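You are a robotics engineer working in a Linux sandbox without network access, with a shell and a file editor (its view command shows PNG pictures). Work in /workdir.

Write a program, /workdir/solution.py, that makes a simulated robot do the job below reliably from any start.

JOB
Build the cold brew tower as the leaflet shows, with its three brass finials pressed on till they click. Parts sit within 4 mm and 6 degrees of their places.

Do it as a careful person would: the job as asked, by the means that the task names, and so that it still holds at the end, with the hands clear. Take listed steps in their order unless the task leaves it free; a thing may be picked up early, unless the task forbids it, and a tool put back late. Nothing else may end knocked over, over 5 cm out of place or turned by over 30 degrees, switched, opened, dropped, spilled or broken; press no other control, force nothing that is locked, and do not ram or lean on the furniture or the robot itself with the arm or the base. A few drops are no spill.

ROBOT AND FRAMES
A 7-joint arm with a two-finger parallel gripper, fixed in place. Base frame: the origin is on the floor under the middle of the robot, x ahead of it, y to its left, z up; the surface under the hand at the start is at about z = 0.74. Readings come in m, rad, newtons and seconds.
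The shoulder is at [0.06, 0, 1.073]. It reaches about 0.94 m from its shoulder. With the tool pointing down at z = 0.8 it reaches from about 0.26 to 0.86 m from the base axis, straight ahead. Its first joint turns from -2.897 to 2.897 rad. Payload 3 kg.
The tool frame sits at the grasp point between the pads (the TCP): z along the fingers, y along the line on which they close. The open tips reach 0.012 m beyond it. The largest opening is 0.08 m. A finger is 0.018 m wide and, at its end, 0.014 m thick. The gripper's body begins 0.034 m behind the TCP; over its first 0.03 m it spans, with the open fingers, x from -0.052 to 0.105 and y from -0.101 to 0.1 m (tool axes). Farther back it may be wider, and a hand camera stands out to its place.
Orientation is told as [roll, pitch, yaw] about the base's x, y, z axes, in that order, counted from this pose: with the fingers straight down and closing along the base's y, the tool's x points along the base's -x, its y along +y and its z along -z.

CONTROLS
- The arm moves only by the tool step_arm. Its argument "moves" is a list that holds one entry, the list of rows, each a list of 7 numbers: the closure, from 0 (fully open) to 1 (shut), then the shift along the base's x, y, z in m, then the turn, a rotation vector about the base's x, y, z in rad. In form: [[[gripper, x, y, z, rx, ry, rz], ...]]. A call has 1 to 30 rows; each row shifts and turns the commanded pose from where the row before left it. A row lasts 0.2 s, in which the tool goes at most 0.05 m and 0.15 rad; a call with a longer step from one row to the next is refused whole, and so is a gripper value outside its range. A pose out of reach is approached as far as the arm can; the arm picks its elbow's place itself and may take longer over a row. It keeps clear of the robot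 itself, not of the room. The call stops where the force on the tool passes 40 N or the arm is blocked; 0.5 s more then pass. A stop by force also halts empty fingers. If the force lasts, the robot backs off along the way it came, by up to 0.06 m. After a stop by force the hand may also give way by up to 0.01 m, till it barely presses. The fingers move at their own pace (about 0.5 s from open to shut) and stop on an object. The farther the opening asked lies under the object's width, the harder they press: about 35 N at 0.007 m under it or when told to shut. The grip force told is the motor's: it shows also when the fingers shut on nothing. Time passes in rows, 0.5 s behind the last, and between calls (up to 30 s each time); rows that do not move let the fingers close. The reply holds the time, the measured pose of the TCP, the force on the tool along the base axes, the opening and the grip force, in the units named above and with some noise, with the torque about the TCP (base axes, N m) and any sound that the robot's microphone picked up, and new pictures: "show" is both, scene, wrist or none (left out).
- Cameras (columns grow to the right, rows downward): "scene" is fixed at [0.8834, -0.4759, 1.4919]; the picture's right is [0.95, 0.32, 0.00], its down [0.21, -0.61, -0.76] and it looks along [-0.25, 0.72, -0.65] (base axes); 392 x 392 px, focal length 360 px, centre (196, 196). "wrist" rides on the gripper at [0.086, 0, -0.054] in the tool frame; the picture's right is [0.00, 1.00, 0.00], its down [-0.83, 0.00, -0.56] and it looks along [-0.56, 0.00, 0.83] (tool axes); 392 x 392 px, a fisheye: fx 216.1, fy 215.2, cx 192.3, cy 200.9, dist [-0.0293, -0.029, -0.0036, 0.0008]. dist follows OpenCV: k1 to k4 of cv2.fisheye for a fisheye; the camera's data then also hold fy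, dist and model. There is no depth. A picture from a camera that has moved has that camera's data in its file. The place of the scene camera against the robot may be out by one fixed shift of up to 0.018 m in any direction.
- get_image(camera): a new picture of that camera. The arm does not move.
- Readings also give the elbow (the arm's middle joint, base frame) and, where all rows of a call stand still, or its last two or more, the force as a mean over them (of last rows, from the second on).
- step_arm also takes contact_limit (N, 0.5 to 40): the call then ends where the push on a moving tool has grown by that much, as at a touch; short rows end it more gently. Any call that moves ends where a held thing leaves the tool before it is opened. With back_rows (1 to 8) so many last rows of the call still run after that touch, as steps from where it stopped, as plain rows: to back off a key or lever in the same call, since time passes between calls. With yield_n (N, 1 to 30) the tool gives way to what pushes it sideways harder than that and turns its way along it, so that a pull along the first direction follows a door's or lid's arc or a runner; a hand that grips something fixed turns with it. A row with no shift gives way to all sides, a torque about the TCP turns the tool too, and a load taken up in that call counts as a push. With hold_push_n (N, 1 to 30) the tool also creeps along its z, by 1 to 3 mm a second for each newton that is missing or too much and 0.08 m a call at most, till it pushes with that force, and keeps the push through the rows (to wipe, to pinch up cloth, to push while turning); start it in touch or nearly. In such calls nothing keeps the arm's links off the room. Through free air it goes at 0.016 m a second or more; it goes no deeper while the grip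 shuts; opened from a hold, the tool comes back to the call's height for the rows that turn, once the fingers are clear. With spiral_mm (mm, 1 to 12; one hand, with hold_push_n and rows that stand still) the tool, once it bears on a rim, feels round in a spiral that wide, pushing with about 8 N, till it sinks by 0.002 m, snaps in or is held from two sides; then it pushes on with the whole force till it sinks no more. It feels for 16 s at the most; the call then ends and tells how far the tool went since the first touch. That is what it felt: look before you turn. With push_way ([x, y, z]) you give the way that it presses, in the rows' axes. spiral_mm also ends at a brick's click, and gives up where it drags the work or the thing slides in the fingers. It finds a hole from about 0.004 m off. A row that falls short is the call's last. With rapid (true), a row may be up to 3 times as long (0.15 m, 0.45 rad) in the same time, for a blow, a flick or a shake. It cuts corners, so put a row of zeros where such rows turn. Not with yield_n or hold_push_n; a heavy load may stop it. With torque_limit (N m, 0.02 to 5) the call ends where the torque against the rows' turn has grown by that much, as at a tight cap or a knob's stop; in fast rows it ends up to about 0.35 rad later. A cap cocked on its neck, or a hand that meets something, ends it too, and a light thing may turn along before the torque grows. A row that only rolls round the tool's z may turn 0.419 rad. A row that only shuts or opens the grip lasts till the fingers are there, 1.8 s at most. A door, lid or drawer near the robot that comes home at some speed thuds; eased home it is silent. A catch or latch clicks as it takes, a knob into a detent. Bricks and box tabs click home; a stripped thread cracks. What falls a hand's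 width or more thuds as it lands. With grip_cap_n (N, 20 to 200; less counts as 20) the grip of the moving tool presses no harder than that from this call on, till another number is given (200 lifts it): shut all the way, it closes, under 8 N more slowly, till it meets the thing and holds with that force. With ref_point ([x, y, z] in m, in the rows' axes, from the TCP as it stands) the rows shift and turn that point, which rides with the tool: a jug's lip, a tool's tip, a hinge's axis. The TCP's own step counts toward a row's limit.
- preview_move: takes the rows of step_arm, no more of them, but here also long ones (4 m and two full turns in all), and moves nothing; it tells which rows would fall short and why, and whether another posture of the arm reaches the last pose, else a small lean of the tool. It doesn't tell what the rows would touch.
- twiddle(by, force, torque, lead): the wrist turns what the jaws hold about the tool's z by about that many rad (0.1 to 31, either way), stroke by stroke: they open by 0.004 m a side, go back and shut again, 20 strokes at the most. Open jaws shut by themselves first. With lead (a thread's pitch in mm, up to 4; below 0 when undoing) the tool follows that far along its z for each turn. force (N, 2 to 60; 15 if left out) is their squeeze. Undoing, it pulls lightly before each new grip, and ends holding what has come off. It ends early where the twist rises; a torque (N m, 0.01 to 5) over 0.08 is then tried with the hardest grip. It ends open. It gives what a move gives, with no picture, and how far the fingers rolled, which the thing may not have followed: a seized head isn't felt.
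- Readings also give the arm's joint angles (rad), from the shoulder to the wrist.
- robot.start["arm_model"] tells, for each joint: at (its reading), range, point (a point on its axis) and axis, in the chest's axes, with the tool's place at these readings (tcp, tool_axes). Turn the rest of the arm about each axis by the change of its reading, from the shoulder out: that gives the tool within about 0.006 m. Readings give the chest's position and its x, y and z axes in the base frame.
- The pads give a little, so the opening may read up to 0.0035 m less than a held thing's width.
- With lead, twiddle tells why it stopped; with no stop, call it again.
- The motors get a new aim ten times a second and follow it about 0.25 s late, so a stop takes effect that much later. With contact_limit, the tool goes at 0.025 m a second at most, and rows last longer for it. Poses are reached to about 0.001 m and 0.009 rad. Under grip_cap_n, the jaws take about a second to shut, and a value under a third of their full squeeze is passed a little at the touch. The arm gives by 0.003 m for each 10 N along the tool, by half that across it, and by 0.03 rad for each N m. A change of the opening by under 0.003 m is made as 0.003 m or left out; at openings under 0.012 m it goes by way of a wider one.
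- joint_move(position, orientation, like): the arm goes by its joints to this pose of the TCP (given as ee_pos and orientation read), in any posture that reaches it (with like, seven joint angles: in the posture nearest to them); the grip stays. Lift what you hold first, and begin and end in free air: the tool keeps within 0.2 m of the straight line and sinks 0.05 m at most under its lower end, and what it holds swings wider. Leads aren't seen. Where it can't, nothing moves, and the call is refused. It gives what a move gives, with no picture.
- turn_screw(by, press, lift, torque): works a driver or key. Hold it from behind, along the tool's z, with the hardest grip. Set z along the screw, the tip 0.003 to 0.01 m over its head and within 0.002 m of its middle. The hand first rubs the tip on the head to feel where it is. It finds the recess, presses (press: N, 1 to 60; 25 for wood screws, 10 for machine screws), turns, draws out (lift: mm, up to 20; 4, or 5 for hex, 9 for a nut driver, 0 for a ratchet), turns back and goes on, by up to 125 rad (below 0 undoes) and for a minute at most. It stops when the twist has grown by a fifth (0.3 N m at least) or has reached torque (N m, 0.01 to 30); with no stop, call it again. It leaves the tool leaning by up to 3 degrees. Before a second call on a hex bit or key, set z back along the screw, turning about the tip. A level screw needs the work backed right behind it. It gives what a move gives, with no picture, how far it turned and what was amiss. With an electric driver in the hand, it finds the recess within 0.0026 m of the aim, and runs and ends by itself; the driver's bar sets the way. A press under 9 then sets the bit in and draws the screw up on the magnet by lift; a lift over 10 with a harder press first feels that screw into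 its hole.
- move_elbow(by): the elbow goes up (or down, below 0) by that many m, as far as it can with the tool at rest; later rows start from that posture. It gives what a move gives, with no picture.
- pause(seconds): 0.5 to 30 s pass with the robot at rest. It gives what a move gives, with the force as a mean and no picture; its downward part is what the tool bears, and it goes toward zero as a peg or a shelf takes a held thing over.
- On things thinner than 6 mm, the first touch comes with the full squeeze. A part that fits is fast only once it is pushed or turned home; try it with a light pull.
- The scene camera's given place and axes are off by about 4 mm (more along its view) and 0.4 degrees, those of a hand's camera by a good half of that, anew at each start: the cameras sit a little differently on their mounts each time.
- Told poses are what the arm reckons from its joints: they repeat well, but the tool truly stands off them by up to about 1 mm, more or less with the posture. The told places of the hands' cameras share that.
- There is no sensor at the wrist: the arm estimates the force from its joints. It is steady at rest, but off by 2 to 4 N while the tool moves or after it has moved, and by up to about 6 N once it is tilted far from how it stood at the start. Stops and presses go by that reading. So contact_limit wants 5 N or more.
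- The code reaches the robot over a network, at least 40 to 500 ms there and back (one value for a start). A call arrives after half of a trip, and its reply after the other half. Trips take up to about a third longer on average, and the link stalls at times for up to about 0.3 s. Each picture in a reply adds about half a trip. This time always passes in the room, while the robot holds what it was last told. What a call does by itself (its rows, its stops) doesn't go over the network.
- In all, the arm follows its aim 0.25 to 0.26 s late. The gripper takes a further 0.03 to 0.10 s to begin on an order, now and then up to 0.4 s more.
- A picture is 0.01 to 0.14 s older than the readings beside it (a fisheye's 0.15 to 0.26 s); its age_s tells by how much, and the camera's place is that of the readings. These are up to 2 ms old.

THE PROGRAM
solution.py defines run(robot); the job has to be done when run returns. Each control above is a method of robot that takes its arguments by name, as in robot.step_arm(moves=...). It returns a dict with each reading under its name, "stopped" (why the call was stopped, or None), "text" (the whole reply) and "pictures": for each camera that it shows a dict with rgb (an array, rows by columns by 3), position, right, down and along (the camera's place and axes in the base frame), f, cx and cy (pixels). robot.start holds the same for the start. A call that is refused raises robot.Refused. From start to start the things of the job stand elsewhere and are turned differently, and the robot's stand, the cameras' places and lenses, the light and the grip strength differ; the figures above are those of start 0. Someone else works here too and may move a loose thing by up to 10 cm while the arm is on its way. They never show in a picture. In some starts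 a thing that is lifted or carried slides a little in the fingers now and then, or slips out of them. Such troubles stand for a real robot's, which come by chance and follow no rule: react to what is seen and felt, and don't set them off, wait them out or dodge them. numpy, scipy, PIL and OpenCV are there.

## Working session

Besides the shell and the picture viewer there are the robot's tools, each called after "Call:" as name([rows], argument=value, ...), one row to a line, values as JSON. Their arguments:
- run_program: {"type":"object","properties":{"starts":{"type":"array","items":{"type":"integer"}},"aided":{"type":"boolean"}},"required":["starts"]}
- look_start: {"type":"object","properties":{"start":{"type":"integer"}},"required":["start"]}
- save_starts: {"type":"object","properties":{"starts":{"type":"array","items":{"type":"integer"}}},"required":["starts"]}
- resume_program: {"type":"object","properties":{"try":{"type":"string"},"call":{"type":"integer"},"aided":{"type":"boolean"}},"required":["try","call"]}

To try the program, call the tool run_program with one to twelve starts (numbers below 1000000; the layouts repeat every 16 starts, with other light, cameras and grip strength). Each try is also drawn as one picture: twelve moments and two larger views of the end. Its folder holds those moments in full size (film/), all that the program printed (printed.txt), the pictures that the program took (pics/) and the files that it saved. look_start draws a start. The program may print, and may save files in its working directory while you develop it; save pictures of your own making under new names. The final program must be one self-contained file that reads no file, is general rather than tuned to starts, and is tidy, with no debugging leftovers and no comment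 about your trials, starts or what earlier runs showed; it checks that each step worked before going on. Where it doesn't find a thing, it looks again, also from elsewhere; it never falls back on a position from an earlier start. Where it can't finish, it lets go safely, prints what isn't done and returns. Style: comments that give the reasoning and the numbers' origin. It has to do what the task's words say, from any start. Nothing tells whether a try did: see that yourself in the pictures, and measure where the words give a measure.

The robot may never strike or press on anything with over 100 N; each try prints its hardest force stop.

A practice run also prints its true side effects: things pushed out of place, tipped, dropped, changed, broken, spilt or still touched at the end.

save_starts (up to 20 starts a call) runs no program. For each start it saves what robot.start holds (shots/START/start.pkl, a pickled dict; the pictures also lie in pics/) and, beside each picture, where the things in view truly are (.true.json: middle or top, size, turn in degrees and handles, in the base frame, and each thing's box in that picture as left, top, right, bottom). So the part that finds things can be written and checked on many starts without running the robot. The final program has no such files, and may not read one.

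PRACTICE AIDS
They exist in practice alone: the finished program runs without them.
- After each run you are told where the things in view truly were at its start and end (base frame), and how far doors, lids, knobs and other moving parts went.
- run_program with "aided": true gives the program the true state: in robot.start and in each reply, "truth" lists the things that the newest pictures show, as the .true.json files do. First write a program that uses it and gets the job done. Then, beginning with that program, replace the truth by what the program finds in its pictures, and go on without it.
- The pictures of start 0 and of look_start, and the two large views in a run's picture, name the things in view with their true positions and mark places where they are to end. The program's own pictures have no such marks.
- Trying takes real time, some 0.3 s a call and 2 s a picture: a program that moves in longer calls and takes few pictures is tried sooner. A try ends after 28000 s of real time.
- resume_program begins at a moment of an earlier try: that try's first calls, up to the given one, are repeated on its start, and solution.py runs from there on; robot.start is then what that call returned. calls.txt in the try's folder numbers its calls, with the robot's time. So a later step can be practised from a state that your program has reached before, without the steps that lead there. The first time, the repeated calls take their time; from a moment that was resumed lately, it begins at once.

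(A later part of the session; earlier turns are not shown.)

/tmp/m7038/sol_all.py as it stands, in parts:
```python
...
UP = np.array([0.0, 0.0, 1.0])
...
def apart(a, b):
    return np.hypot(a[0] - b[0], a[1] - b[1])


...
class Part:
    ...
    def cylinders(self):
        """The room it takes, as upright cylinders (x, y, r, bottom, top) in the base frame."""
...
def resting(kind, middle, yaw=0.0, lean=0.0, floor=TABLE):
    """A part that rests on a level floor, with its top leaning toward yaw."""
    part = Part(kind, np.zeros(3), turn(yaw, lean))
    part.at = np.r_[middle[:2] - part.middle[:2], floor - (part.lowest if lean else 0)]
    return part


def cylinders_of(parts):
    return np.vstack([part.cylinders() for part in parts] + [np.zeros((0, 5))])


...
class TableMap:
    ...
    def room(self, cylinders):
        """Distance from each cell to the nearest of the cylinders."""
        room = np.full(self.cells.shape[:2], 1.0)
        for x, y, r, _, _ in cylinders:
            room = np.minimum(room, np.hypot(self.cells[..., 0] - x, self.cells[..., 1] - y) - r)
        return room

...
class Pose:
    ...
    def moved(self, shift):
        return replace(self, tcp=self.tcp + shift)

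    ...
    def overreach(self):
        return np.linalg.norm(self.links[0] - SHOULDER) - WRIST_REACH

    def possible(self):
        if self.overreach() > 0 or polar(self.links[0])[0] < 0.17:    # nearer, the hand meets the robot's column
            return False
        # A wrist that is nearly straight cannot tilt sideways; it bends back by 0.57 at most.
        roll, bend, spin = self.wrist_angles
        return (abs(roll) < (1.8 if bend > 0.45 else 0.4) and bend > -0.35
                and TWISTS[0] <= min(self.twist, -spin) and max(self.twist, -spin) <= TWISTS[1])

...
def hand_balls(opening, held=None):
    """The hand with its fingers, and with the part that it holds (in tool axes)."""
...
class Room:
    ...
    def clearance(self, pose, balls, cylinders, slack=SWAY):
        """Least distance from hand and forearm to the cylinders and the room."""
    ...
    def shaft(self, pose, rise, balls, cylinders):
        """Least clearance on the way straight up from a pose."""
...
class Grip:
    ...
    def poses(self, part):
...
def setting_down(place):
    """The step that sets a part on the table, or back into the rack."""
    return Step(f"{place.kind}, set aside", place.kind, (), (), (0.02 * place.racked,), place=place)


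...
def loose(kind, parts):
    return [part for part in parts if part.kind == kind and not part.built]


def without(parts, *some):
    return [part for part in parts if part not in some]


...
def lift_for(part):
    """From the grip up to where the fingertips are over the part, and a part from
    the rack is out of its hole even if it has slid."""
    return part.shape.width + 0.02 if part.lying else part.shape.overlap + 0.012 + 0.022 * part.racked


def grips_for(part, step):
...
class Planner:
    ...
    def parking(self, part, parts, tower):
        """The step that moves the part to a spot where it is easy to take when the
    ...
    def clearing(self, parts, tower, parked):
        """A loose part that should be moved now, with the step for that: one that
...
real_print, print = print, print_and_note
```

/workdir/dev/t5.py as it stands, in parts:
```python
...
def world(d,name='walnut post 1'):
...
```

Call:
run_program(starts=[70,71,72,73,74,75,76,77,78,79,80,81])

```text
start 70: the program ran to its end; ended at 393 s after 140 calls; force stops 0; side effects: none; picture: runs/032_start70/film.png
truly, at the start (base frame, m): round tower base middle [0.509, 0.368, 0.753], turned -45.0 degrees; long walnut post middle [0.445, 0.761, 0.829], turned -73.0 degrees; short beech post middle [0.404, 0.723, 0.825], turned -73.0 degrees; long walnut post middle [0.459, 0.713, 0.829], turned -73.0 degrees; short beech post middle [0.419, 0.675, 0.825], turned -73.0 degrees; long walnut post middle [0.474, 0.665, 0.829], turned -73.0 degrees; short beech post middle [0.433, 0.627, 0.825], turned -73.0 degrees; three-armed shelf middle [0.331, 0.489, 0.746], turned -44.0 degrees; three-armed shelf middle [0.199, 0.639, 0.746], turned -17.0 degrees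; cork coaster middle [0.687, 0.392, 0.748], turned 67.0 degrees; straight glass carafe middle [0.701, 0.234, 0.776], turned 151.0 degrees; white drip lid middle [0.668, 0.158, 0.748], turned 141.0 degrees; short grounds glass middle [0.773, 0.325, 0.768], turned 60.0 degrees; stemmed steel filter middle [0.578, 0.039, 0.78], turned 95.0 degrees; red shower lid middle [0.808, 0.028, 0.748], turned 79.0 degrees; tall water glass middle [0.555, 0.184, 0.777], turned -75.0 degrees
truly, at the end (base frame, m): round tower base middle [0.509, 0.368, 0.753], turned -45.0 degrees; long walnut post middle [0.526, 0.302, 0.831], turned -103.0 degrees; short beech post middle [0.404, 0.723, 0.825], turned -73.0 degrees; long walnut post middle [0.443, 0.385, 0.831], turned -89.0 degrees; short beech post middle [0.419, 0.675, 0.825], turned -73.0 degrees; long walnut post middle [0.557, 0.416, 0.831], turned -101.0 degrees; short beech post middle [0.433, 0.627, 0.825], turned -73.0 degrees; three-armed shelf middle [0.331, 0.489, 0.746], turned -44.0 degrees; three-armed shelf middle [0.199, 0.639, 0.746], turned -17.0 degrees; cork coaster middle [0.51, 0.368, 0.77], turned 63.0 degrees; straight glass carafe middle [0.688, 0.273, 0.765], turned -162.0 degrees; white drip lid middle [0.668, 0.158, 0.748], turned 141.0 degrees; short grounds glass middle [0.773, 0.325, 0.768], turned 60.0 degrees; stemmed steel filter middle [0.578, 0.039, 0.78], turned 95.0 degrees; red shower lid middle [0.808, 0.028, 0.748], turned 79.0 degrees; tall water glass middle [0.555, 0.184, 0.777], turned -75.0 degrees
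  315 SLID coaster hand [ 0.525 -0.07  -0.315] [76, 76, 76, 73]
  320 SLID coaster touch [-0.525 -0.075  0.315] [65, 64, 62, 55]
carafe: the carafe slipped out of the fingers
  360 again close carafe [0.688 0.274 0.765] lean 1.57 yaw 1.89 sup 0.47
carafe: no room for a grip on the carafe
carafe: no room for a grip on the carafe
carafe: no room for a grip on the carafe
carafe: no room for a grip on the carafe
carafe: no room for a grip on the carafe
Not done: the carafe is not in place; still to be placed: carafe, white lid, lower shelf, grounds glass, filter, red lid, beech post 1, beech post 2, beech post 3, upper shelf, finial 1, finial 2, finial 3, water glass, needle, blue lid
built 5 clicks 0

start 71: the program ran to its end; ended at 1056 s after 478 calls; force stops 0; side effects: none; picture: runs/032_start71/film.png
truly, at the start (base frame, m): round tower base middle [0.523, 0.315, 0.753], turned -45.0 degrees; long walnut post middle [0.551, 0.702, 0.829], turned -64.0 degrees; short beech post middle [0.517, 0.657, 0.825], turned -64.0 degrees; long walnut post middle [0.573, 0.657, 0.829], turned -64.0 degrees; short beech post middle [0.539, 0.612, 0.825], turned -64.0 degrees; long walnut post middle [0.595, 0.612, 0.829], turned -64.0 degrees; short beech post middle [0.561, 0.567, 0.825], turned -64.0 degrees; three-armed shelf middle [0.343, 0.408, 0.746], turned -142.0 degrees; three-armed shelf middle [0.201, 0.56, 0.746], turned 15.0 degrees; cork coaster middle [0.389, 0.238, 0.748], turned -23.0 degrees; straight glass carafe middle [0.593, -0.079, 0.776], turned 58.0 degrees; white drip lid middle [0.616, 0.164, 0.748], turned 173.0 degrees; short grounds glass middle [0.867, 0.08, 0.768], turned -23.0 degrees; stemmed steel filter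 middle [0.708, 0.107, 0.78], turned -122.0 degrees; red shower lid middle [0.704, -0.132, 0.748], turned -46.0 degrees; tall water glass middle [0.627, 0.029, 0.777], turned 176.0 degrees
truly, at the end (base frame, m): round tower base middle [0.523, 0.315, 0.753], turned -45.0 degrees; long walnut post middle [0.541, 0.25, 0.831], turned -32.0 degrees; short beech post middle [0.541, 0.25, 0.959], turned -92.0 degrees; long walnut post middle [0.457, 0.333, 0.831], turned -96.0 degrees; short beech post middle [0.457, 0.333, 0.959], turned -95.0 degrees; long walnut post middle [0.571, 0.364, 0.831], turned -97.0 degrees; short beech post middle [0.571, 0.364, 0.959], turned -97.0 degrees; three-armed shelf middle [0.528, 0.299, 0.892], turned -165.0 degrees; three-armed shelf middle [0.535, 0.328, 1.004], turned -45.0 degrees; cork coaster middle [0.524, 0.316, 0.77], turned -11.0 degrees; straight glass carafe middle [0.524, 0.316, 0.81], turned 83.0 degrees; white drip lid middle [0.523, 0.315, 0.848], turned -96.0 degrees; short grounds glass middle [0.523, 0.315, 0.906], turned 6.0 degrees; stemmed steel filter middle [0.523, 0.314, 0.923], turned -97.0 degrees; red shower lid middle [0.523, 0.315, 0.936], turned -1.0 degrees; tall water glass middle [0.523, 0.316, 1.027], turned -154.0 degrees
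The tower is built.
built 21 clicks 3

start 72: the program ran to its end; ended at 989 s after 465 calls; force stops 0; side effects: none; picture: runs/032_start72/film.png
truly, at the start (base frame, m): round tower base middle [0.656, 0.293, 0.753], turned 49.0 degrees; long walnut post middle [0.483, 0.6, 0.829], turned -27.0 degrees; short beech post middle [0.482, 0.544, 0.825], turned -27.0 degrees; long walnut post middle [0.527, 0.577, 0.829], turned -27.0 degrees; short beech post middle [0.527, 0.521, 0.825], turned -27.0 degrees; long walnut post middle [0.572, 0.554, 0.829], turned -27.0 degrees; short beech post middle [0.571, 0.499, 0.825], turned -27.0 degrees; three-armed shelf middle [0.381, 0.314, 0.746], turned -15.0 degrees; three-armed shelf middle [0.172, 0.446, 0.746], turned 65.0 degrees; cork coaster middle [0.596, 0.136, 0.748], turned -61.0 degrees; straight glass carafe middle [0.673, 0.071, 0.776], turned -69.0 degrees; white drip lid middle [0.712, 0.0, 0.748], turned 43.0 degrees; short grounds glass middle [0.781, -0.099, 0.768], turned 18.0 degrees; stemmed steel filter middle [0.59, 0.008, 0.78], turned 93.0 degrees; red shower lid middle [0.638, -0.082, 0.748], turned -32.0 degrees; tall water glass middle [0.778, 0.171, 0.777], turned -79.0 degrees
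truly, at the end (base frame, m): round tower base middle [0.656, 0.293, 0.753], turned 49.0 degrees; long walnut post middle [0.643, 0.226, 0.831], turned -61.0 degrees; short beech post middle [0.644, 0.226, 0.959], turned -58.0 degrees; long walnut post middle [0.605, 0.338, 0.831], turned -6.0 degrees; short beech post middle [0.606, 0.338, 0.959], turned -14.0 degrees; long walnut post middle [0.721, 0.315, 0.831], turned -9.0 degrees; short beech post middle [0.721, 0.315, 0.959], turned -16.0 degrees; three-armed shelf middle [0.673, 0.299, 0.892], turned -72.0 degrees; three-armed shelf middle [0.644, 0.305, 1.004], turned 48.0 degrees; cork coaster middle [0.657, 0.293, 0.77], turned -45.0 degrees; straight glass carafe middle [0.657, 0.293, 0.81], turned -56.0 degrees; white drip lid middle [0.658, 0.293, 0.848], turned 84.0 degrees; short grounds glass middle [0.656, 0.293, 0.906], turned 52.0 degrees; stemmed steel filter middle [0.656, 0.293, 0.923], turned 119.0 degrees; red shower lid middle [0.657, 0.293, 0.936], turned 2.0 degrees; tall water glass middle [0.656, 0.293, 1.027], turned -66.0 degrees
The tower is built.
built 21 clicks 3

start 73: the program ran to its end; ended at 1153 s after 542 calls; force stops 0; side effects: none; picture: runs/032_start73/film.png
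truly, at the start (base frame, m): round tower base middle [0.648, 0.294, 0.753], turned -46.0 degrees; long walnut post middle [0.503, 0.686, 0.829], turned -49.0 degrees; short beech post middle [0.482, 0.634, 0.825], turned -49.0 degrees; long walnut post middle [0.536, 0.649, 0.829], turned -49.0 degrees; short beech post middle [0.515, 0.597, 0.825], turned -49.0 degrees; long walnut post middle [0.569, 0.611, 0.829], turned -49.0 degrees; short beech post middle [0.548, 0.559, 0.825], turned -49.0 degrees; three-armed shelf middle [0.452, 0.424, 0.746], turned -29.0 degrees; three-armed shelf middle [0.326, 0.603, 0.746], turned 46.0 degrees; cork coaster middle [0.706, 0.105, 0.748], turned -52.0 degrees; straight glass carafe middle [0.804, 0.122, 0.776], turned 74.0 degrees; white drip lid middle [0.521, 0.185, 0.748], turned -110.0 degrees; short grounds glass middle [0.769, 0.012, 0.768], turned -68.0 degrees; stemmed steel filter middle [0.85, 0.225, 0.78], turned -71.0 degrees; red shower lid middle [0.81, -0.101, 0.748], turned -107.0 degrees; tall water glass middle [0.906, 0.001, 0.777], turned 18.0 degrees
truly, at the end (base frame, m): round tower base middle [0.728, 0.255, 0.753], turned -45.0 degrees; long walnut post middle [0.745, 0.189, 0.831], turned -90.0 degrees; short beech post middle [0.775, 0.303, 0.959], turned -112.0 degrees; long walnut post middle [0.662, 0.272, 0.831], turned -99.0 degrees; short beech post middle [0.745, 0.189, 0.959], turned -86.0 degrees; long walnut post middle [0.775, 0.303, 0.831], turned -105.0 degrees; short beech post middle [0.662, 0.273, 0.959], turned -113.0 degrees; three-armed shelf middle [0.739, 0.267, 0.892], turned -45.0 degrees; three-armed shelf middle [0.712, 0.259, 1.004], turned 75.0 degrees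; cork coaster middle [0.727, 0.256, 0.77], turned -13.0 degrees; straight glass carafe middle [0.727, 0.255, 0.81], turned 112.0 degrees; white drip lid middle [0.727, 0.255, 0.848], turned -85.0 degrees; short grounds glass middle [0.726, 0.254, 0.906], turned -48.0 degrees; stemmed steel filter middle [0.726, 0.254, 0.923], turned -65.0 degrees; red shower lid middle [0.726, 0.254, 0.936], turned -80.0 degrees; tall water glass middle [0.729, 0.255, 1.027], turned 33.0 degrees
   98 again close base [0.727 0.254 0.753] lean 0.00 yaw -0.05 sup 0.70
  677 SLID red lid hand [ 0.184 -0.585  5.58 ] [-16, -16, 60, 56]
  771 SLID beech post touch [ 0.04  -0.183 -0.868] [15, 15, 16, 12]
 1038 SLID water glass hand [-0.662  0.113  0.486] [96, 96, 93, 98]
 1078 SLID needle hand [ 0.013 -0.369 12.032] [-8, -8, 3, -2]
The tower is built.
built 21 clicks 3

start 74: the program ran to its end; ended at 1108 s after 494 calls; force stops 0; side effects: none; picture: runs/032_start74/film.png
truly, at the start (base frame, m): round tower base middle [0.522, 0.32, 0.753], turned -43.0 degrees; long walnut post middle [0.556, 0.676, 0.829], turned -69.0 degrees; short beech post middle [0.519, 0.635, 0.825], turned -69.0 degrees; long walnut post middle [0.574, 0.629, 0.829], turned -69.0 degrees; short beech post middle [0.537, 0.588, 0.825], turned -69.0 degrees; long walnut post middle [0.592, 0.583, 0.829], turned -69.0 degrees; short beech post middle [0.555, 0.541, 0.825], turned -69.0 degrees; three-armed shelf middle [0.346, 0.423, 0.746], turned -36.0 degrees; three-armed shelf middle [0.127, 0.53, 0.746], turned 123.0 degrees; cork coaster middle [0.557, -0.054, 0.748], turned -173.0 degrees; straight glass carafe middle [0.639, 0.185, 0.776], turned -37.0 degrees; white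 drip lid middle [0.368, 0.144, 0.748], turned -76.0 degrees; short grounds glass middle [0.479, 0.131, 0.768], turned -115.0 degrees; stemmed steel filter middle [0.638, -0.008, 0.78], turned 34.0 degrees; red shower lid middle [0.767, 0.222, 0.748], turned -113.0 degrees; tall water glass middle [0.688, 0.075, 0.777], turned 141.0 degrees
truly, at the end (base frame, m): round tower base middle [0.522, 0.32, 0.753], turned -43.0 degrees; long walnut post middle [0.541, 0.255, 0.831], turned -105.0 degrees; short beech post middle [0.569, 0.37, 0.959], turned -97.0 degrees; long walnut post middle [0.456, 0.335, 0.831], turned -89.0 degrees; short beech post middle [0.541, 0.255, 0.959], turned -94.0 degrees; long walnut post middle [0.569, 0.369, 0.831], turned -111.0 degrees; short beech post middle [0.456, 0.335, 0.959], turned -96.0 degrees; three-armed shelf middle [0.534, 0.332, 0.892], turned -44.0 degrees; three-armed shelf middle [0.505, 0.324, 1.004], turned 77.0 degrees; cork coaster middle [0.522, 0.32, 0.77], turned -120.0 degrees; straight glass carafe middle [0.523, 0.32, 0.81], turned 74.0 degrees; white drip lid middle [0.523, 0.32, 0.848], turned -52.0 degrees; short grounds glass middle [0.523, 0.32, 0.906], turned -98.0 degrees; stemmed steel filter middle [0.523, 0.32, 0.923], turned 69.0 degrees; red shower lid middle [0.523, 0.32, 0.936], turned -96.0 degrees; tall water glass middle [0.522, 0.32, 1.027], turned 169.0 degrees
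  132 again close blue lid [0.698 0.46  0.747] lean 0.00 yaw -0.00 sup 0.79
walnut post 1: the walnut post slipped out of the fingers
  197 again close walnut post [0.592 0.584 0.829] lean 0.00 yaw -0.00 sup 0.81
  742 SLID beech post hand [0.182 0.71  2.762] [3, 3, 11, 7]
blue lid: the blue lid slipped out of the fingers
 1063 again close blue lid [0.39  0.59  0.748] lean 0.00 yaw -0.00 sup 0.71
The tower is built.
built 21 clicks 3

start 75: the program ran to its end; ended at 1086 s after 496 calls; force stops 0; side effects: none; picture: runs/032_start75/film.png
truly, at the start (base frame, m): round tower base middle [0.574, 0.276, 0.753], turned -49.0 degrees; long walnut post middle [0.453, 0.641, 0.829], turned -52.0 degrees; short beech post middle [0.429, 0.59, 0.825], turned -52.0 degrees; long walnut post middle [0.484, 0.601, 0.829], turned -52.0 degrees; short beech post middle [0.46, 0.551, 0.825], turned -52.0 degrees; long walnut post middle [0.515, 0.562, 0.829], turned -52.0 degrees; short beech post middle [0.491, 0.512, 0.825], turned -52.0 degrees; three-armed shelf middle [0.629, 0.68, 0.746], turned -9.0 degrees; three-armed shelf middle [0.315, 0.435, 0.746], turned 129.0 degrees; cork coaster middle [0.721, -0.061, 0.748], turned -39.0 degrees; straight glass carafe middle [0.944, -0.031, 0.776], turned 25.0 degrees; white drip lid middle [0.775, -0.155, 0.748], turned -121.0 degrees; short grounds glass middle [0.848, 0.105, 0.768], turned -135.0 degrees; stemmed steel filter middle [0.782, 0.039, 0.78], turned -86.0 degrees; red shower lid middle [0.864, -0.126, 0.748], turned 165.0 degrees; tall water glass middle [0.767, 0.192, 0.777], turned 106.0 degrees
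truly, at the end (base frame, m): round tower base middle [0.574, 0.276, 0.753], turned -49.0 degrees; long walnut post middle [0.587, 0.209, 0.831], turned -89.0 degrees; short beech post middle [0.51, 0.298, 0.959], turned -76.0 degrees; long walnut post middle [0.626, 0.32, 0.831], turned -107.0 degrees; short beech post middle [0.626, 0.321, 0.959], turned -106.0 degrees; long walnut post middle [0.51, 0.298, 0.831], turned -79.0 degrees; short beech post middle [0.587, 0.208, 0.959], turned -80.0 degrees; three-armed shelf middle [0.578, 0.259, 1.004], turned -169.0 degrees; three-armed shelf middle [0.558, 0.282, 0.892], turned 71.0 degrees; cork coaster middle [0.575, 0.277, 0.77], turned 8.0 degrees; straight glass carafe middle [0.575, 0.276, 0.81], turned 163.0 degrees; white drip lid middle [0.575, 0.276, 0.848], turned -66.0 degrees; short grounds glass middle [0.575, 0.276, 0.906], turned -115.0 degrees; stemmed steel filter middle [0.575, 0.276, 0.923], turned -61.0 degrees; red shower lid middle [0.575, 0.276, 0.936], turned -158.0 degrees; tall water glass middle [0.576, 0.276, 1.027], turned 159.0 degrees
The tower is built.
built 21 clicks 3

start 76: the program ran to its end; ended at 1022 s after 453 calls; force stops 0; side effects: none; picture: runs/032_start76/film.png
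truly, at the start (base frame, m): round tower base middle [0.524, 0.312, 0.753], turned -48.0 degrees; long walnut post middle [0.498, 0.722, 0.829], turned -50.0 degrees; short beech post middle [0.476, 0.671, 0.825], turned -50.0 degrees; long walnut post middle [0.531, 0.684, 0.829], turned -50.0 degrees; short beech post middle [0.508, 0.633, 0.825], turned -50.0 degrees; long walnut post middle [0.563, 0.646, 0.829], turned -50.0 degrees; short beech post middle [0.54, 0.594, 0.825], turned -50.0 degrees; three-armed shelf middle [0.423, 0.53, 0.746], turned 147.0 degrees; three-armed shelf middle [0.245, 0.454, 0.746], turned -145.0 degrees; cork coaster middle [0.438, 0.118, 0.748], turned -53.0 degrees; straight glass carafe middle [0.578, 0.15, 0.776], turned -52.0 degrees; white drip lid middle [0.37, 0.24, 0.748], turned 165.0 degrees; short grounds glass middle [0.725, -0.139, 0.768], turned 60.0 degrees; stemmed steel filter middle [0.698, 0.246, 0.78], turned 72.0 degrees; red shower lid middle [0.738, 0.006, 0.748], turned 63.0 degrees; tall water glass middle [0.558, 0.0, 0.777], turned 48.0 degrees
truly, at the end (base frame, m): round tower base middle [0.524, 0.312, 0.753], turned -48.0 degrees; long walnut post middle [0.538, 0.246, 0.831], turned -83.0 degrees; short beech post middle [0.538, 0.246, 0.959], turned -73.0 degrees; long walnut post middle [0.459, 0.334, 0.831], turned -96.0 degrees; short beech post middle [0.575, 0.358, 0.959], turned -100.0 degrees; long walnut post middle [0.575, 0.358, 0.831], turned -97.0 degrees; short beech post middle [0.459, 0.334, 0.959], turned -71.0 degrees; three-armed shelf middle [0.527, 0.296, 1.004], turned -168.0 degrees; three-armed shelf middle [0.527, 0.296, 0.892], turned -168.0 degrees; cork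 coaster middle [0.525, 0.313, 0.77], turned -27.0 degrees; straight glass carafe middle [0.525, 0.313, 0.81], turned -5.0 degrees; white drip lid middle [0.525, 0.314, 0.848], turned 168.0 degrees; short grounds glass middle [0.524, 0.313, 0.906], turned 106.0 degrees; stemmed steel filter middle [0.523, 0.313, 0.923], turned 86.0 degrees; red shower lid middle [0.523, 0.313, 0.936], turned 96.0 degrees; tall water glass middle [0.525, 0.313, 1.027], turned 74.0 degrees
  353 SLID white lid hand [ 0.224 -0.411  1.776] [24, 24, 53, 51]
  397 SLID shelf hand [-0.261 -0.313  2.795] [27, 27, 41, 97]
  887 again close water glass [0.527 0.076 0.778] lean 0.00 yaw -0.00 sup 0.68
The tower is built.
built 21 clicks 3

start 77: the program ran to its end; ended at 1054 s after 452 calls; force stops 0; side effects: none; picture: runs/032_start77/film.png
truly, at the start (base frame, m): round tower base middle [0.508, 0.281, 0.753], turned -41.0 degrees; long walnut post middle [0.506, 0.693, 0.829], turned -49.0 degrees; short beech post middle [0.484, 0.641, 0.825], turned -49.0 degrees; long walnut post middle [0.538, 0.655, 0.829], turned -49.0 degrees; short beech post middle [0.517, 0.603, 0.825], turned -49.0 degrees; long walnut post middle [0.571, 0.617, 0.829], turned -49.0 degrees; short beech post middle [0.549, 0.565, 0.825], turned -49.0 degrees; three-armed shelf middle [0.336, 0.412, 0.746], turned -35.0 degrees; three-armed shelf middle [0.16, 0.514, 0.746], turned 148.0 degrees; cork coaster middle [0.732, 0.259, 0.748], turned 172.0 degrees; straight glass carafe middle [0.618, 0.147, 0.776], turned -170.0 degrees; white drip lid middle [0.78, 0.182, 0.748], turned 24.0 degrees; short grounds glass middle [0.658, 0.353, 0.768], turned 54.0 degrees; stemmed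 steel filter middle [0.739, -0.036, 0.78], turned 104.0 degrees; red shower lid middle [0.675, 0.018, 0.748], turned -5.0 degrees; tall water glass middle [0.67, 0.495, 0.777], turned 11.0 degrees
truly, at the end (base frame, m): round tower base middle [0.508, 0.281, 0.753], turned -41.0 degrees; long walnut post middle [0.53, 0.217, 0.831], turned -81.0 degrees; short beech post middle [0.442, 0.294, 0.959], turned -78.0 degrees; long walnut post middle [0.442, 0.294, 0.831], turned -95.0 degrees; short beech post middle [0.553, 0.332, 0.959], turned -98.0 degrees; long walnut post middle [0.553, 0.332, 0.831], turned -95.0 degrees; short beech post middle [0.53, 0.217, 0.959], turned -74.0 degrees; three-armed shelf middle [0.52, 0.294, 0.892], turned -41.0 degrees; three-armed shelf middle [0.492, 0.284, 1.004], turned 79.0 degrees; cork coaster middle [0.508, 0.28, 0.77], turned -138.0 degrees; straight glass carafe middle [0.508, 0.28, 0.81], turned -54.0 degrees; short grounds glass middle [0.509, 0.28, 0.906], turned 45.0 degrees; stemmed steel filter middle [0.509, 0.28, 0.923], turned 138.0 degrees; red shower lid middle [0.509, 0.28, 0.936], turned 25.0 degrees; tall water glass middle [0.508, 0.281, 1.027], turned 34.0 degrees; brass valve needle middle [0.508, 0.281, 1.047], turned -64.0 degrees
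The tower is built.
built 21 clicks 3

start 78: the program ran to its end; ended at 1033 s after 464 calls; force stops 0; side effects: none; picture: runs/032_start78/film.png
truly, at the start (base frame, m): round tower base middle [0.485, 0.369, 0.753], turned -46.0 degrees; long walnut post middle [0.41, 0.713, 0.829], turned -57.0 degrees; short beech post middle [0.381, 0.665, 0.825], turned -57.0 degrees; long walnut post middle [0.437, 0.67, 0.829], turned -57.0 degrees; short beech post middle [0.408, 0.622, 0.825], turned -57.0 degrees; long walnut post middle [0.464, 0.628, 0.829], turned -57.0 degrees; short beech post middle [0.435, 0.58, 0.825], turned -57.0 degrees; three-armed shelf middle [0.321, 0.513, 0.746], turned -134.0 degrees; three-armed shelf middle [0.195, 0.732, 0.746], turned 39.0 degrees; cork coaster middle [0.493, 0.148, 0.748], turned 60.0 degrees; straight glass carafe middle [0.576, 0.219, 0.776], turned 113.0 degrees; white drip lid middle [0.677, -0.048, 0.748], turned 84.0 degrees; short grounds glass middle [0.733, 0.425, 0.768], turned 154.0 degrees; stemmed steel filter middle [0.66, 0.078, 0.78], turned 11.0 degrees; red shower lid middle [0.773, 0.206, 0.748], turned 164.0 degrees; tall water glass middle [0.628, 0.47, 0.777], turned 140.0 degrees
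truly, at the end (base frame, m): round tower base middle [0.485, 0.369, 0.753], turned -46.0 degrees; long walnut post middle [0.501, 0.303, 0.831], turned -87.0 degrees; short beech post middle [0.502, 0.303, 0.959], turned -87.0 degrees; long walnut post middle [0.535, 0.416, 0.831], turned -97.0 degrees; short beech post middle [0.419, 0.388, 0.959], turned -91.0 degrees; long walnut post middle [0.42, 0.388, 0.831], turned -68.0 degrees; short beech post middle [0.535, 0.416, 0.959], turned -93.0 degrees; three-armed shelf middle [0.489, 0.352, 1.004], turned -166.0 degrees; three-armed shelf middle [0.498, 0.381, 0.892], turned -46.0 degrees; cork coaster middle [0.485, 0.368, 0.77], turned 77.0 degrees; straight glass carafe middle [0.485, 0.367, 0.81], turned 146.0 degrees; white drip lid middle [0.484, 0.367, 0.848], turned 134.0 degrees; short grounds glass middle [0.486, 0.369, 0.906], turned 143.0 degrees; stemmed steel filter middle [0.485, 0.368, 0.923], turned 45.0 degrees; red shower lid middle [0.485, 0.368, 0.936], turned -152.0 degrees; tall water glass middle [0.485, 0.368, 1.027], turned 142.0 degrees
  454 SLID shelf hand [-1.515 -1.111  2.426] [37, 37, 30, 101]
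  871 SLID finial touch [-0.374  0.143  1.286] [1, 3, 5, 0]
The tower is built.
built 21 clicks 3

start 79: the program ran to its end; ended at 1034 s after 485 calls; force stops 0; side effects: none; picture: runs/032_start79/film.png
truly, at the start (base frame, m): round tower base middle [0.438, 0.368, 0.753], turned -45.0 degrees; long walnut post middle [0.413, 0.79, 0.829], turned -79.0 degrees; short beech post middle [0.369, 0.755, 0.825], turned -79.0 degrees; long walnut post middle [0.423, 0.74, 0.829], turned -79.0 degrees; short beech post middle [0.378, 0.706, 0.825], turned -79.0 degrees; long walnut post middle [0.432, 0.691, 0.829], turned -79.0 degrees; short beech post middle [0.388, 0.657, 0.825], turned -79.0 degrees; three-armed shelf middle [0.195, 0.401, 0.746], turned -58.0 degrees; three-armed shelf middle [0.108, 0.684, 0.746], turned 11.0 degrees; cork coaster middle [0.59, 0.011, 0.748], turned -46.0 degrees; straight glass carafe middle [0.56, 0.468, 0.776], turned -23.0 degrees; white drip lid middle [0.751, 0.291, 0.748], turned -126.0 degrees; short grounds glass middle [0.602, 0.131, 0.768], turned 50.0 degrees; stemmed steel filter middle [0.675, 0.319, 0.78], turned -37.0 degrees; red shower lid middle [0.752, 0.096, 0.748], turned -62.0 degrees; tall water glass middle [0.8, 0.206, 0.777], turned 69.0 degrees
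truly, at the end (base frame, m): round tower base middle [0.438, 0.368, 0.753], turned -45.0 degrees; long walnut post middle [0.456, 0.302, 0.831], turned -87.0 degrees; short beech post middle [0.456, 0.301, 0.959], turned -110.0 degrees; long walnut post middle [0.373, 0.385, 0.831], turned -92.0 degrees; short beech post middle [0.373, 0.385, 0.959], turned -94.0 degrees; long walnut post middle [0.486, 0.416, 0.831], turned -97.0 degrees; short beech post middle [0.486, 0.416, 0.959], turned -98.0 degrees; three-armed shelf middle [0.451, 0.379, 1.004], turned -45.0 degrees; three-armed shelf middle [0.451, 0.38, 0.892], turned -45.0 degrees; cork coaster middle [0.438, 0.368, 0.77], turned -31.0 degrees; straight glass carafe middle [0.439, 0.368, 0.81], turned -39.0 degrees; short grounds glass middle [0.44, 0.368, 0.906], turned 80.0 degrees; stemmed steel filter middle [0.439, 0.367, 0.923], turned -21.0 degrees; red shower lid middle [0.44, 0.367, 0.936], turned -26.0 degrees; tall water glass middle [0.438, 0.367, 1.027], turned 98.0 degrees; brass valve needle middle [0.439, 0.367, 1.047], turned -95.0 degrees
The tower is built.
built 21 clicks 3

start 80: the program ran to its end; ended at 1057 s after 487 calls; force stops 0; side effects: none; picture: runs/032_start80/film.png
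truly, at the start (base frame, m): round tower base middle [0.605, 0.228, 0.753], turned -60.0 degrees; long walnut post middle [0.5, 0.581, 0.829], turned -7.0 degrees; short beech post middle [0.518, 0.528, 0.825], turned -7.0 degrees; long walnut post middle [0.55, 0.574, 0.829], turned -7.0 degrees; short beech post middle [0.568, 0.521, 0.825], turned -7.0 degrees; long walnut post middle [0.599, 0.568, 0.829], turned -7.0 degrees; short beech post middle [0.618, 0.515, 0.825], turned -7.0 degrees; three-armed shelf middle [0.415, 0.35, 0.746], turned -26.0 degrees; three-armed shelf middle [0.219, 0.493, 0.746], turned 25.0 degrees; cork coaster middle [0.483, 0.075, 0.748], turned 148.0 degrees; straight glass carafe middle [0.815, 0.061, 0.776], turned 33.0 degrees; white drip lid middle [0.61, -0.087, 0.748], turned 27.0 degrees; short grounds glass middle [0.697, -0.054, 0.768], turned -25.0 degrees; stemmed steel filter middle [0.941, 0.035, 0.78], turned -149.0 degrees; red shower lid middle [0.75, 0.127, 0.748], turned 10.0 degrees; tall water glass middle [0.815, -0.056, 0.777], turned 59.0 degrees
truly, at the end (base frame, m): round tower base middle [0.605, 0.228, 0.753], turned -60.0 degrees; long walnut post middle [0.605, 0.16, 0.831], turned -44.0 degrees; short beech post middle [0.605, 0.16, 0.959], turned -40.0 degrees; long walnut post middle [0.546, 0.261, 0.831], turned -9.0 degrees; short beech post middle [0.546, 0.261, 0.959], turned -15.0 degrees; long walnut post middle [0.664, 0.262, 0.831], turned -10.0 degrees; short beech post middle [0.664, 0.263, 0.959], turned -17.0 degrees; three-armed shelf middle [0.62, 0.237, 0.892], turned -60.0 degrees; three-armed shelf middle [0.62, 0.237, 1.004], turned -60.0 degrees; cork coaster middle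 [0.605, 0.228, 0.77], turned 175.0 degrees; straight glass carafe middle [0.605, 0.227, 0.81], turned 31.0 degrees; short grounds glass middle [0.605, 0.228, 0.906], turned 3.0 degrees; stemmed steel filter middle [0.606, 0.228, 0.923], turned -78.0 degrees; red shower lid middle [0.606, 0.228, 0.936], turned 43.0 degrees; tall water glass middle [0.605, 0.227, 1.027], turned 86.0 degrees; brass valve needle middle [0.606, 0.227, 1.047], turned -29.0 degrees
  173 SLID blue lid hand [-0.059 -0.758  0.293] [57, 57, 54, 70]
  177 SLID blue lid touch [-0.114  0.173 -0.081] [45, 64, 41, 66]
coaster: the coaster slipped out of the fingers
  335 again close coaster [0.485 0.075 0.748] lean 0.00 yaw -0.00 sup 0.87
  594 SLID red lid hand [-0.861 -0.347  3.133] [30, 30, 61, 57]
The tower is built.
built 21 clicks 3

start 81: the program ran to its end; ended at 1236 s after 532 calls; force stops 0; side effects: none; picture: runs/032_start81/film.png
truly, at the start (base frame, m): round tower base middle [0.545, 0.288, 0.753], turned -135.0 degrees; long walnut post middle [0.368, 0.665, 0.829], turned -7.0 degrees; short beech post middle [0.387, 0.612, 0.825], turned -7.0 degrees; long walnut post middle [0.418, 0.659, 0.829], turned -7.0 degrees; short beech post middle [0.436, 0.606, 0.825], turned -7.0 degrees; long walnut post middle [0.467, 0.652, 0.829], turned -7.0 degrees; short beech post middle [0.486, 0.6, 0.825], turned -7.0 degrees; three-armed shelf middle [0.308, 0.355, 0.746], turned -22.0 degrees; three-armed shelf middle [0.127, 0.516, 0.746], turned 93.0 degrees; cork coaster middle [0.42, 0.11, 0.748], turned -54.0 degrees; straight glass carafe middle [0.437, 0.204, 0.776], turned -40.0 degrees; white drip lid middle [0.739, -0.136, 0.748], turned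 -124.0 degrees; short grounds glass middle [0.536, 0.046, 0.768], turned 60.0 degrees; stemmed steel filter middle [0.787, 0.171, 0.78], turned 58.0 degrees; red shower lid middle [0.682, 0.018, 0.748], turned -52.0 degrees; tall water glass middle [0.706, 0.409, 0.777], turned -105.0 degrees
truly, at the end (base frame, m): round tower base middle [0.546, 0.288, 0.753], turned -135.0 degrees; long walnut post middle [0.48, 0.27, 0.831], turned -39.0 degrees; short beech post middle [0.48, 0.27, 0.959], turned -36.0 degrees; long walnut post middle [0.564, 0.353, 0.831], turned -3.0 degrees; short beech post middle [0.564, 0.353, 0.959], turned -19.0 degrees; long walnut post middle [0.593, 0.24, 0.831], turned -11.0 degrees; short beech post middle [0.593, 0.24, 0.959], turned -17.0 degrees; three-armed shelf middle [0.55, 0.304, 1.004], turned -15.0 degrees; three-armed shelf middle [0.529, 0.283, 0.892], turned 105.0 degrees; cork coaster middle [0.546, 0.288, 0.77], turned 76.0 degrees; straight glass carafe middle [0.546, 0.287, 0.81], turned 7.0 degrees; white drip lid middle [0.546, 0.288, 0.848], turned -36.0 degrees; short grounds glass middle [0.545, 0.288, 0.906], turned 85.0 degrees; stemmed steel filter middle [0.545, 0.288, 0.923], turned 75.0 degrees; red shower lid middle [0.546, 0.288, 0.936], turned -26.0 degrees; tall water glass middle [0.545, 0.287, 1.027], turned -106.0 degrees
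   54   !! outline water glass [0.705 0.41  0.741] 0.47
  404 SLID coaster hand [-1.421  0.669 -0.356] [31, 31, 79, 83]
  706 SLID red lid hand [-0.08   0.984  5.827] [-15, -15, 58, 54]
upper shelf: the shelf slipped out of the fingers
  895 again close shelf [0.307 0.354 0.746] lean 0.00 yaw 1.21 sup 0.86
 1056 SLID finial hand [-0.272  0.791  1.461] [4, 4, 6, 1]
The tower is built.
built 21 clicks 3
```

```bash
cd /workdir; tail -32 runs/032_start70/notes.txt | cut -c1-220; cat dev/t5.py; cat dev/ld.py
```

```text
  315   hover  base          sup 0.88 d [0.2 0.1 0.2] [0. 0. 0.]
  317 miss [0.125 0.03  6.906] servo 0.1
  319 down stopped in row 8:  [0.53  0.127 0.306] [-1.5, -0.8, 2.2]
  320   touch  coaster       sup 0.00 d [ 0.5 -0.1 -0.3] [0. 0. 0.] pts [65, 64, 62, 55]
  320 SLID coaster touch [-0.525 -0.075  0.315] [65, 64, 62, 55]
  327   placed coaster       sup 0.87 d [-0.8 -0.4 -0. ] [ 0. -0.  0.]
  327   free   coaster       sup 0.87 d [-0.4 -0.3 -0.4] [  9. -13.  -0.]
  327 === carafe (call 125)
  327 plan carafe r 0.68 twist 0.00 pitch 0.00 lower 0.00
  334   locate carafe        sup 0.65 d [ 0.5 -0.5  0.5] [0. 0. 0.]
  334   locate blue lid      sup 0.76 d [ 1.5 -0.4 -0.7] [0. 0. 0.]
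  334   locate grounds glass sup 0.65 d [1.1 0.4 0.6] [0. 0. 0.]
  337   locate carafe        sup 0.60 d [0.3 0.1 0.3] [0. 0. 0.]
  337   locate white lid     sup 0.93 d [-0.2  0.5 -0.3] [0. 0. 0.]
  337   locate grounds glass sup 0.54 d [1.4 0.7 0.1] [0. 0. 0.]
  342 gripped carafe 0.0495 44.2 servo 0.7
  342   ref    carafe        sup 0.75 d [-0.4 -0.8  0.7] [-0.  2.  0.]
  346   !! stopped in row 6: the held thing left the tool; the commanded pose is now the measured one {} [ 0.29  0.52  0.07  1.61 -0.04  1.01  0.02]
PRINT carafe: the carafe slipped out of the fingers
  351   rated 35/0.40(0.686 0.273 0.765 y1.97 l1.57) 10/0.00(0.700 0.235 0.776 y0.00 l0.00) -3/0.32(0.687 0.272 0.765 y-1.22 l1.57) -7/0.31(0.884 0.399 0.765 y-2.47 l1.57)
  351 again carafe [0.686 0.273 0.765] lean 1.57 sup 0.40
  360   rated 134/0.47(0.688 0.274 0.765 y1.89 l1.57) 127/0.46(0.688 0.274 0.766 y1.89 l1.57) 10/0.00(0.700 0.235 0.776 y0.00 l0.00) -92/0.24(0.688 0.274 0.765 y-1.26 l1.57)
  360 again close carafe [0.688 0.274 0.765] lean 1.57 yaw 1.89 sup 0.47
  360   locate carafe        sup 0.47 d [ 0.  -0.1  0.1] [-0. -0.  2.]
  360   locate carafe        sup 0.47 d [-0.1  0.  -0.1] [ 0. -0. -2.]
PRINT carafe: no room for a grip on the carafe
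PRINT carafe: no room for a grip on the carafe
PRINT carafe: no room for a grip on the carafe
PRINT carafe: no room for a grip on the carafe
PRINT carafe: no room for a grip on the carafe
  393   locate base          sup 0.61 d [-0.1 -0.6 -0.1] [ 0. -0.  1.]
PRINT Not done: the carafe is not in place; still to be placed: carafe, white lid, lower shelf, grounds glass, filter, red lid, beech post 1, beech post 2, beech post 3, upper shelf, finial 1, finial 2, finial 3, water g
"""t5.py a b : dry-run the planner and the routes on saved layouts"""
from ld import *
import time
class FakeRobot: Refused=KeyError; start={'opening':.08,'ee_pos':[.15,.48,1.07],'orientation':[0,0,0]}
LEAF={4:(.824,.353,.66),5:(.714,.467,.90),6:(.917,.325,.91),14:(.849,.431,.71),15:(.846,.329,.67)}
def world(d,name='walnut post 1'):
    B=Builder(FakeRobot); B.room=Room.__new__(Room); B.room.caution=0
    if os.path.exists(d+'/world.pkl'):
        P,c,i,l=pickle.load(open(d+'/world.pkl','rb')); B.parts=[Part(*p) for p in P]
        B.room.cells=c.astype(float); B.room.inland=i; B.room.leaflet=Part('leaflet',*l)
    else:
        S.RESUME=(d.split('/')[-1],name); DEV.restore(B)
    for p in B.parts: p.racked=bool(not p.built and p.at[2]>TABLE+.003 and not p.lying)
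    if (k:=int(d.split('start')[1])%16) in LEAF: B.room.leaflet=resting('leaflet',np.array([*LEAF[k][:2],0]),LEAF[k][2])
    B.tower=B.tower or {'base':B.parts[0]}; B.parts[0].built=True; B.planner=Planner(B.room,B.steps); return B
WORLDS=[d for d in sorted(glob.glob('/workdir/runs/029_start*')) if d[-2:]!='49']+['/workdir/runs/'+x for x in ('031_start65','026_start44','026_start45','025_start62','025_start63')]
if __name__=='__main__':
  for d in WORLDS[int(sys.argv[1]):int(sys.argv[2])]:
    B=world(d); P=B.planner; t0=time.time(); out=[]
    for _ in range(10):
        c=P.clearing(B.parts,B.tower,B.parked)
        if c is None: break
        p,st=c; spot=st.place; _,g,pose=P.plan([p],B.parts,st,spot); out.append('PARK %s r%.2f p%.0f ->r%.2f'%(p.kind,polar(p.at)[0],np.degrees(g.pitch),polar(spot.at)[0])); B.parts.remove(p); B.parts.append(spot); B.parked.append(spot)
    t1=time.time()
    for st in B.steps:
        seat=st.seat(B.tower); pl=P.plan(loose(st.kind,B.parts),B.parts,st,seat)
        if pl is None: out.append('NONE '+st.name); p=loose(st.kind,B.parts)[0]
        else:
            p,g,pose=pl; c=B.room.shaft(pose,lift_for(p),hand_balls(g.opening),cylinders_of(B.besides(p)))
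            if abs(g.pitch)>.2 or c<.008 or g.arm: out.append('%s r%.2f p%.0f t%.1f c%.0f%s'%(st.name,polar(p.at)[0],np.degrees(g.pitch),pose.twist,c*1e3,' A' if g.arm else ''))
        B.parts.remove(p); B.parts.append(seat); B.tower[st.name]=seat
    print(int(d[-2:])%16,'t %.0f %.0f'%(t1-t0,time.time()-t1),'; '.join(out))
import sys,glob,json,os,pickle; sys.path.insert(0,'/workdir'); sys.path.insert(0,'/workdir/dev')
import numpy as np, cv2
from mont import mont
np.set_printoptions(suppress=True,precision=2,linewidth=170)
src=''.join(open(f).read() for f in sorted(glob.glob('/workdir/src/*.py')))
src+=open('/workdir/dev/devlog.py').read(); os.makedirs('/tmp/m%d'%os.getpid(),exist_ok=True); open('/tmp/m%d/sol_all.py'%os.getpid(),'w').write(src); sys.path.insert(0,'/tmp/m%d'%os.getpid())
from sol_all import *
import sol_all as S
print=real_print
CT=np.array([0.086,0,-0.054]); CA=np.array([[0,1,0],[-.8266,0,-.5628],[-.5628,0,.8266]])
def loadreply(path,opening=0.08):
    c=json.load(open(path.replace('.png','.json'))); c['rgb']=cv2.imread(path)[...,::-1].copy()
    cam='wrist' if 'wrist' in path else 'scene'
    R=np.array([c['right'],c['down'],c['along']]).T@CA; u,_,vt=np.linalg.svd(R); R=u@vt
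    return {'pictures':{cam:c},'ee_pos':np.array(c['position'])-R@CT,'orientation':Rotation.from_matrix(R@FINGERS_DOWN).as_euler('xyz'),'opening':opening}
def loadview(path,mount=np.zeros(7),opening=0.08):
    return View(loadreply(path,opening),'wrist' if 'wrist' in path else 'scene',mount)
def overlay(view,parts,others=(),scale=3,box=None,mask=False,gain=1.0):
    im=(view.rgb[...,::-1]*gain).clip(0,255)
    if mask: im=im*(0.6+0.4*view.free[...,None])
    im=cv2.resize(im.astype(np.uint8),None,fx=scale,fy=scale,interpolation=cv2.INTER_CUBIC); U=[]
    for k,p in enumerate(parts):
        pts,_=visible_outline(view,p,[o for o in others if o is not p]); uv=view.project(p.point(pts)); U.append(uv)
        for q in uv: cv2.circle(im,(int((q[0]+.5)*scale*8-4),int((q[1]+.5)*scale*8-4)),5,[(0,255,0),(0,255,255),(255,0,255)][k%3],-1,cv2.LINE_AA,3)
    if box:
        uv=np.vstack(U); m=np.clip((uv.min(0)+uv.max(0))/2 if len(uv) else np.array([196,196]),box/2,392-box/2); a=((m-box/2)*scale).astype(int); im=im[a[1]:a[1]+int(box*scale),a[0]:a[0]+int(box*scale)]
    return im
NAMES={'round tower base':'base','long walnut post':'walnut post','short beech post':'beech post','three-armed shelf':'shelf','cork coaster':'coaster','straight glass carafe':'carafe','white drip lid':'white lid','short grounds glass':'grounds glass','stemmed steel filter':'filter','red shower lid':'red lid','tall water glass':'water glass'}
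```

View /workdir/runs/032_start70/film.png

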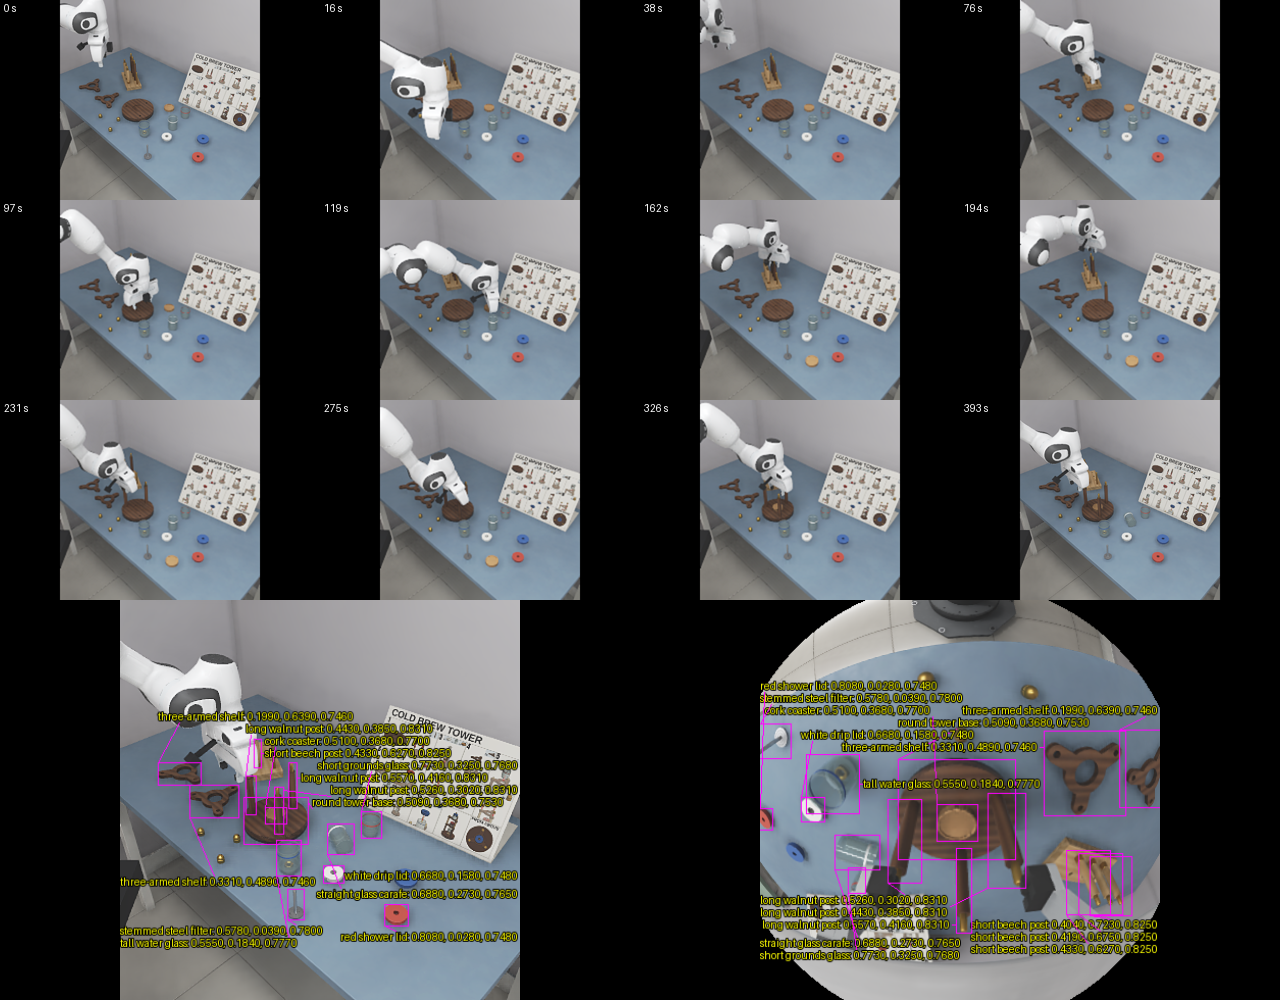

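```bash
cd /workdir/dev; cat > t22.py <<'EOF'
from t5 import *
B=world('/workdir/runs/032_start70','carafe'); P=B.planner
c=loose('carafe',B.parts)[0]; n=resting('carafe',np.array([.688,.274,0]),1.89,np.pi/2); c.at,c.axes=n.at,n.axes
print([(p.kind,p.at[:2]) for p in B.parts if apart(p.at,c.at)<.25], B.room.leaflet.at, B.room.leaflet.yaw)
cyl=cylinders_of(without(B.parts,c))
for g in grips_for(c,setting_down(c)):
    for pose in g.poses(c):
        if pose.pitch>1.3 or pose.pitch<-1.3: continue
        b=hand_balls(g.opening); q=pose.moved(.003*UP)
        print('g %.0f low %.2f tw %.2f pitch %.0f poss %s over %.3f'%(np.degrees(g.pitch),g.lower,pose.twist,np.degrees(pose.pitch),q.possible(),q.overreach()),np.round(q.wrist_angles,2),'c %.1f'%(1e3*B.room.clearance(q,b,cyl)),'none %.1f'%(1e3*B.room.clearance(q,b,cyl[:0])),
          'worst',min(((B.room.clearance(q,b,p.cylinders()),p.kind) for p in without(B.parts,c)))[1], 'shaft %.1f'%(1e3*B.room.shaft(q,lift_for(c),b,cyl)))
t=time.time(); print(P.parking(c,B.parts,B.tower), P.clearing(B.parts,B.tower,[]),time.time()-t)
EOF
python3 t22.py
```

```text
[('base', array([0.509, 0.368])), ('red lid', array([0.809, 0.03 ])), ('blue lid', array([0.847, 0.142])), ('white lid', array([0.669, 0.158])), ('grounds glass', array([0.773, 0.326])), ('water glass', array([0.555, 0.184])), ('filter', array([0.579, 0.04 ])), ('carafe', array([0.699, 0.24 ])), ('walnut post', array([0.557, 0.416])), ('walnut post', array([0.527, 0.302])), ('coaster', array([0.51 , 0.368]))] [0.917 0.325 0.74 ] 0.91
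g 26 low 0.00 tw -1.68 pitch -64 poss False over -0.026 [-1.    1.51  2.38] c -65.0 none -50.3 worst walnut post shaft -1000.0
g -26 low 0.00 tw 1.46 pitch 64 poss True over -0.026 [-1.    1.51 -0.76] c -65.0 none 2.7 worst walnut post shaft -65.0
g 34 low 0.00 tw -1.68 pitch -56 poss False over -0.038 [-0.92  1.38  2.37] c -61.4 none -36.3 worst walnut post shaft -1000.0
g -34 low 0.00 tw 1.46 pitch 56 poss True over -0.038 [-0.92  1.38 -0.78] c -61.4 none 12.6 worst walnut post shaft -61.4
g 42 low 0.00 tw -1.68 pitch -48 poss False over -0.050 [-0.84  1.26  2.34] c -36.9 none -21.1 worst walnut post shaft -1000.0
g -42 low 0.00 tw 1.46 pitch 48 poss True over -0.050 [-0.84  1.26 -0.81] c -36.9 none 22.7 worst walnut post shaft -36.9
g 50 low 0.00 tw -1.68 pitch -40 poss False over -0.061 [-0.76  1.13  2.29] c -25.6 none -4.9 worst walnut post shaft -1000.0
g -50 low 0.00 tw 1.46 pitch 40 poss True over -0.061 [-0.76  1.13 -0.85] c -25.6 none 33.0 worst walnut post shaft -25.6
g 60 low 0.00 tw -1.68 pitch -30 poss False over -0.075 [-0.63  0.98  2.2 ] c -11.0 none 16.2 worst walnut post shaft -1000.0
g -60 low 0.00 tw 1.46 pitch 30 poss True over -0.075 [-0.63  0.98 -0.94] c -11.0 none 45.7 worst walnut post shaft -11.0
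g 75 low 0.00 tw -1.68 pitch -15 poss False over -0.092 [-0.37  0.79  1.99] c -11.4 none 48.3 worst walnut post shaft -1000.0
g -75 low 0.00 tw 1.46 pitch 15 poss True over -0.092 [-0.37  0.79 -1.15] c -11.4 none 59.3 worst walnut post shaft -11.4
g 85 low 0.00 tw -1.67 pitch -5 poss True over -0.100 [-0.13  0.71  1.79] c -0.6 none 64.0 worst walnut post shaft -0.6
g -85 low 0.00 tw 1.47 pitch 5 poss True over -0.100 [-0.13  0.71 -1.35] c -0.6 none 64.0 worst walnut post shaft -0.6
None None 4.398066282272339
```

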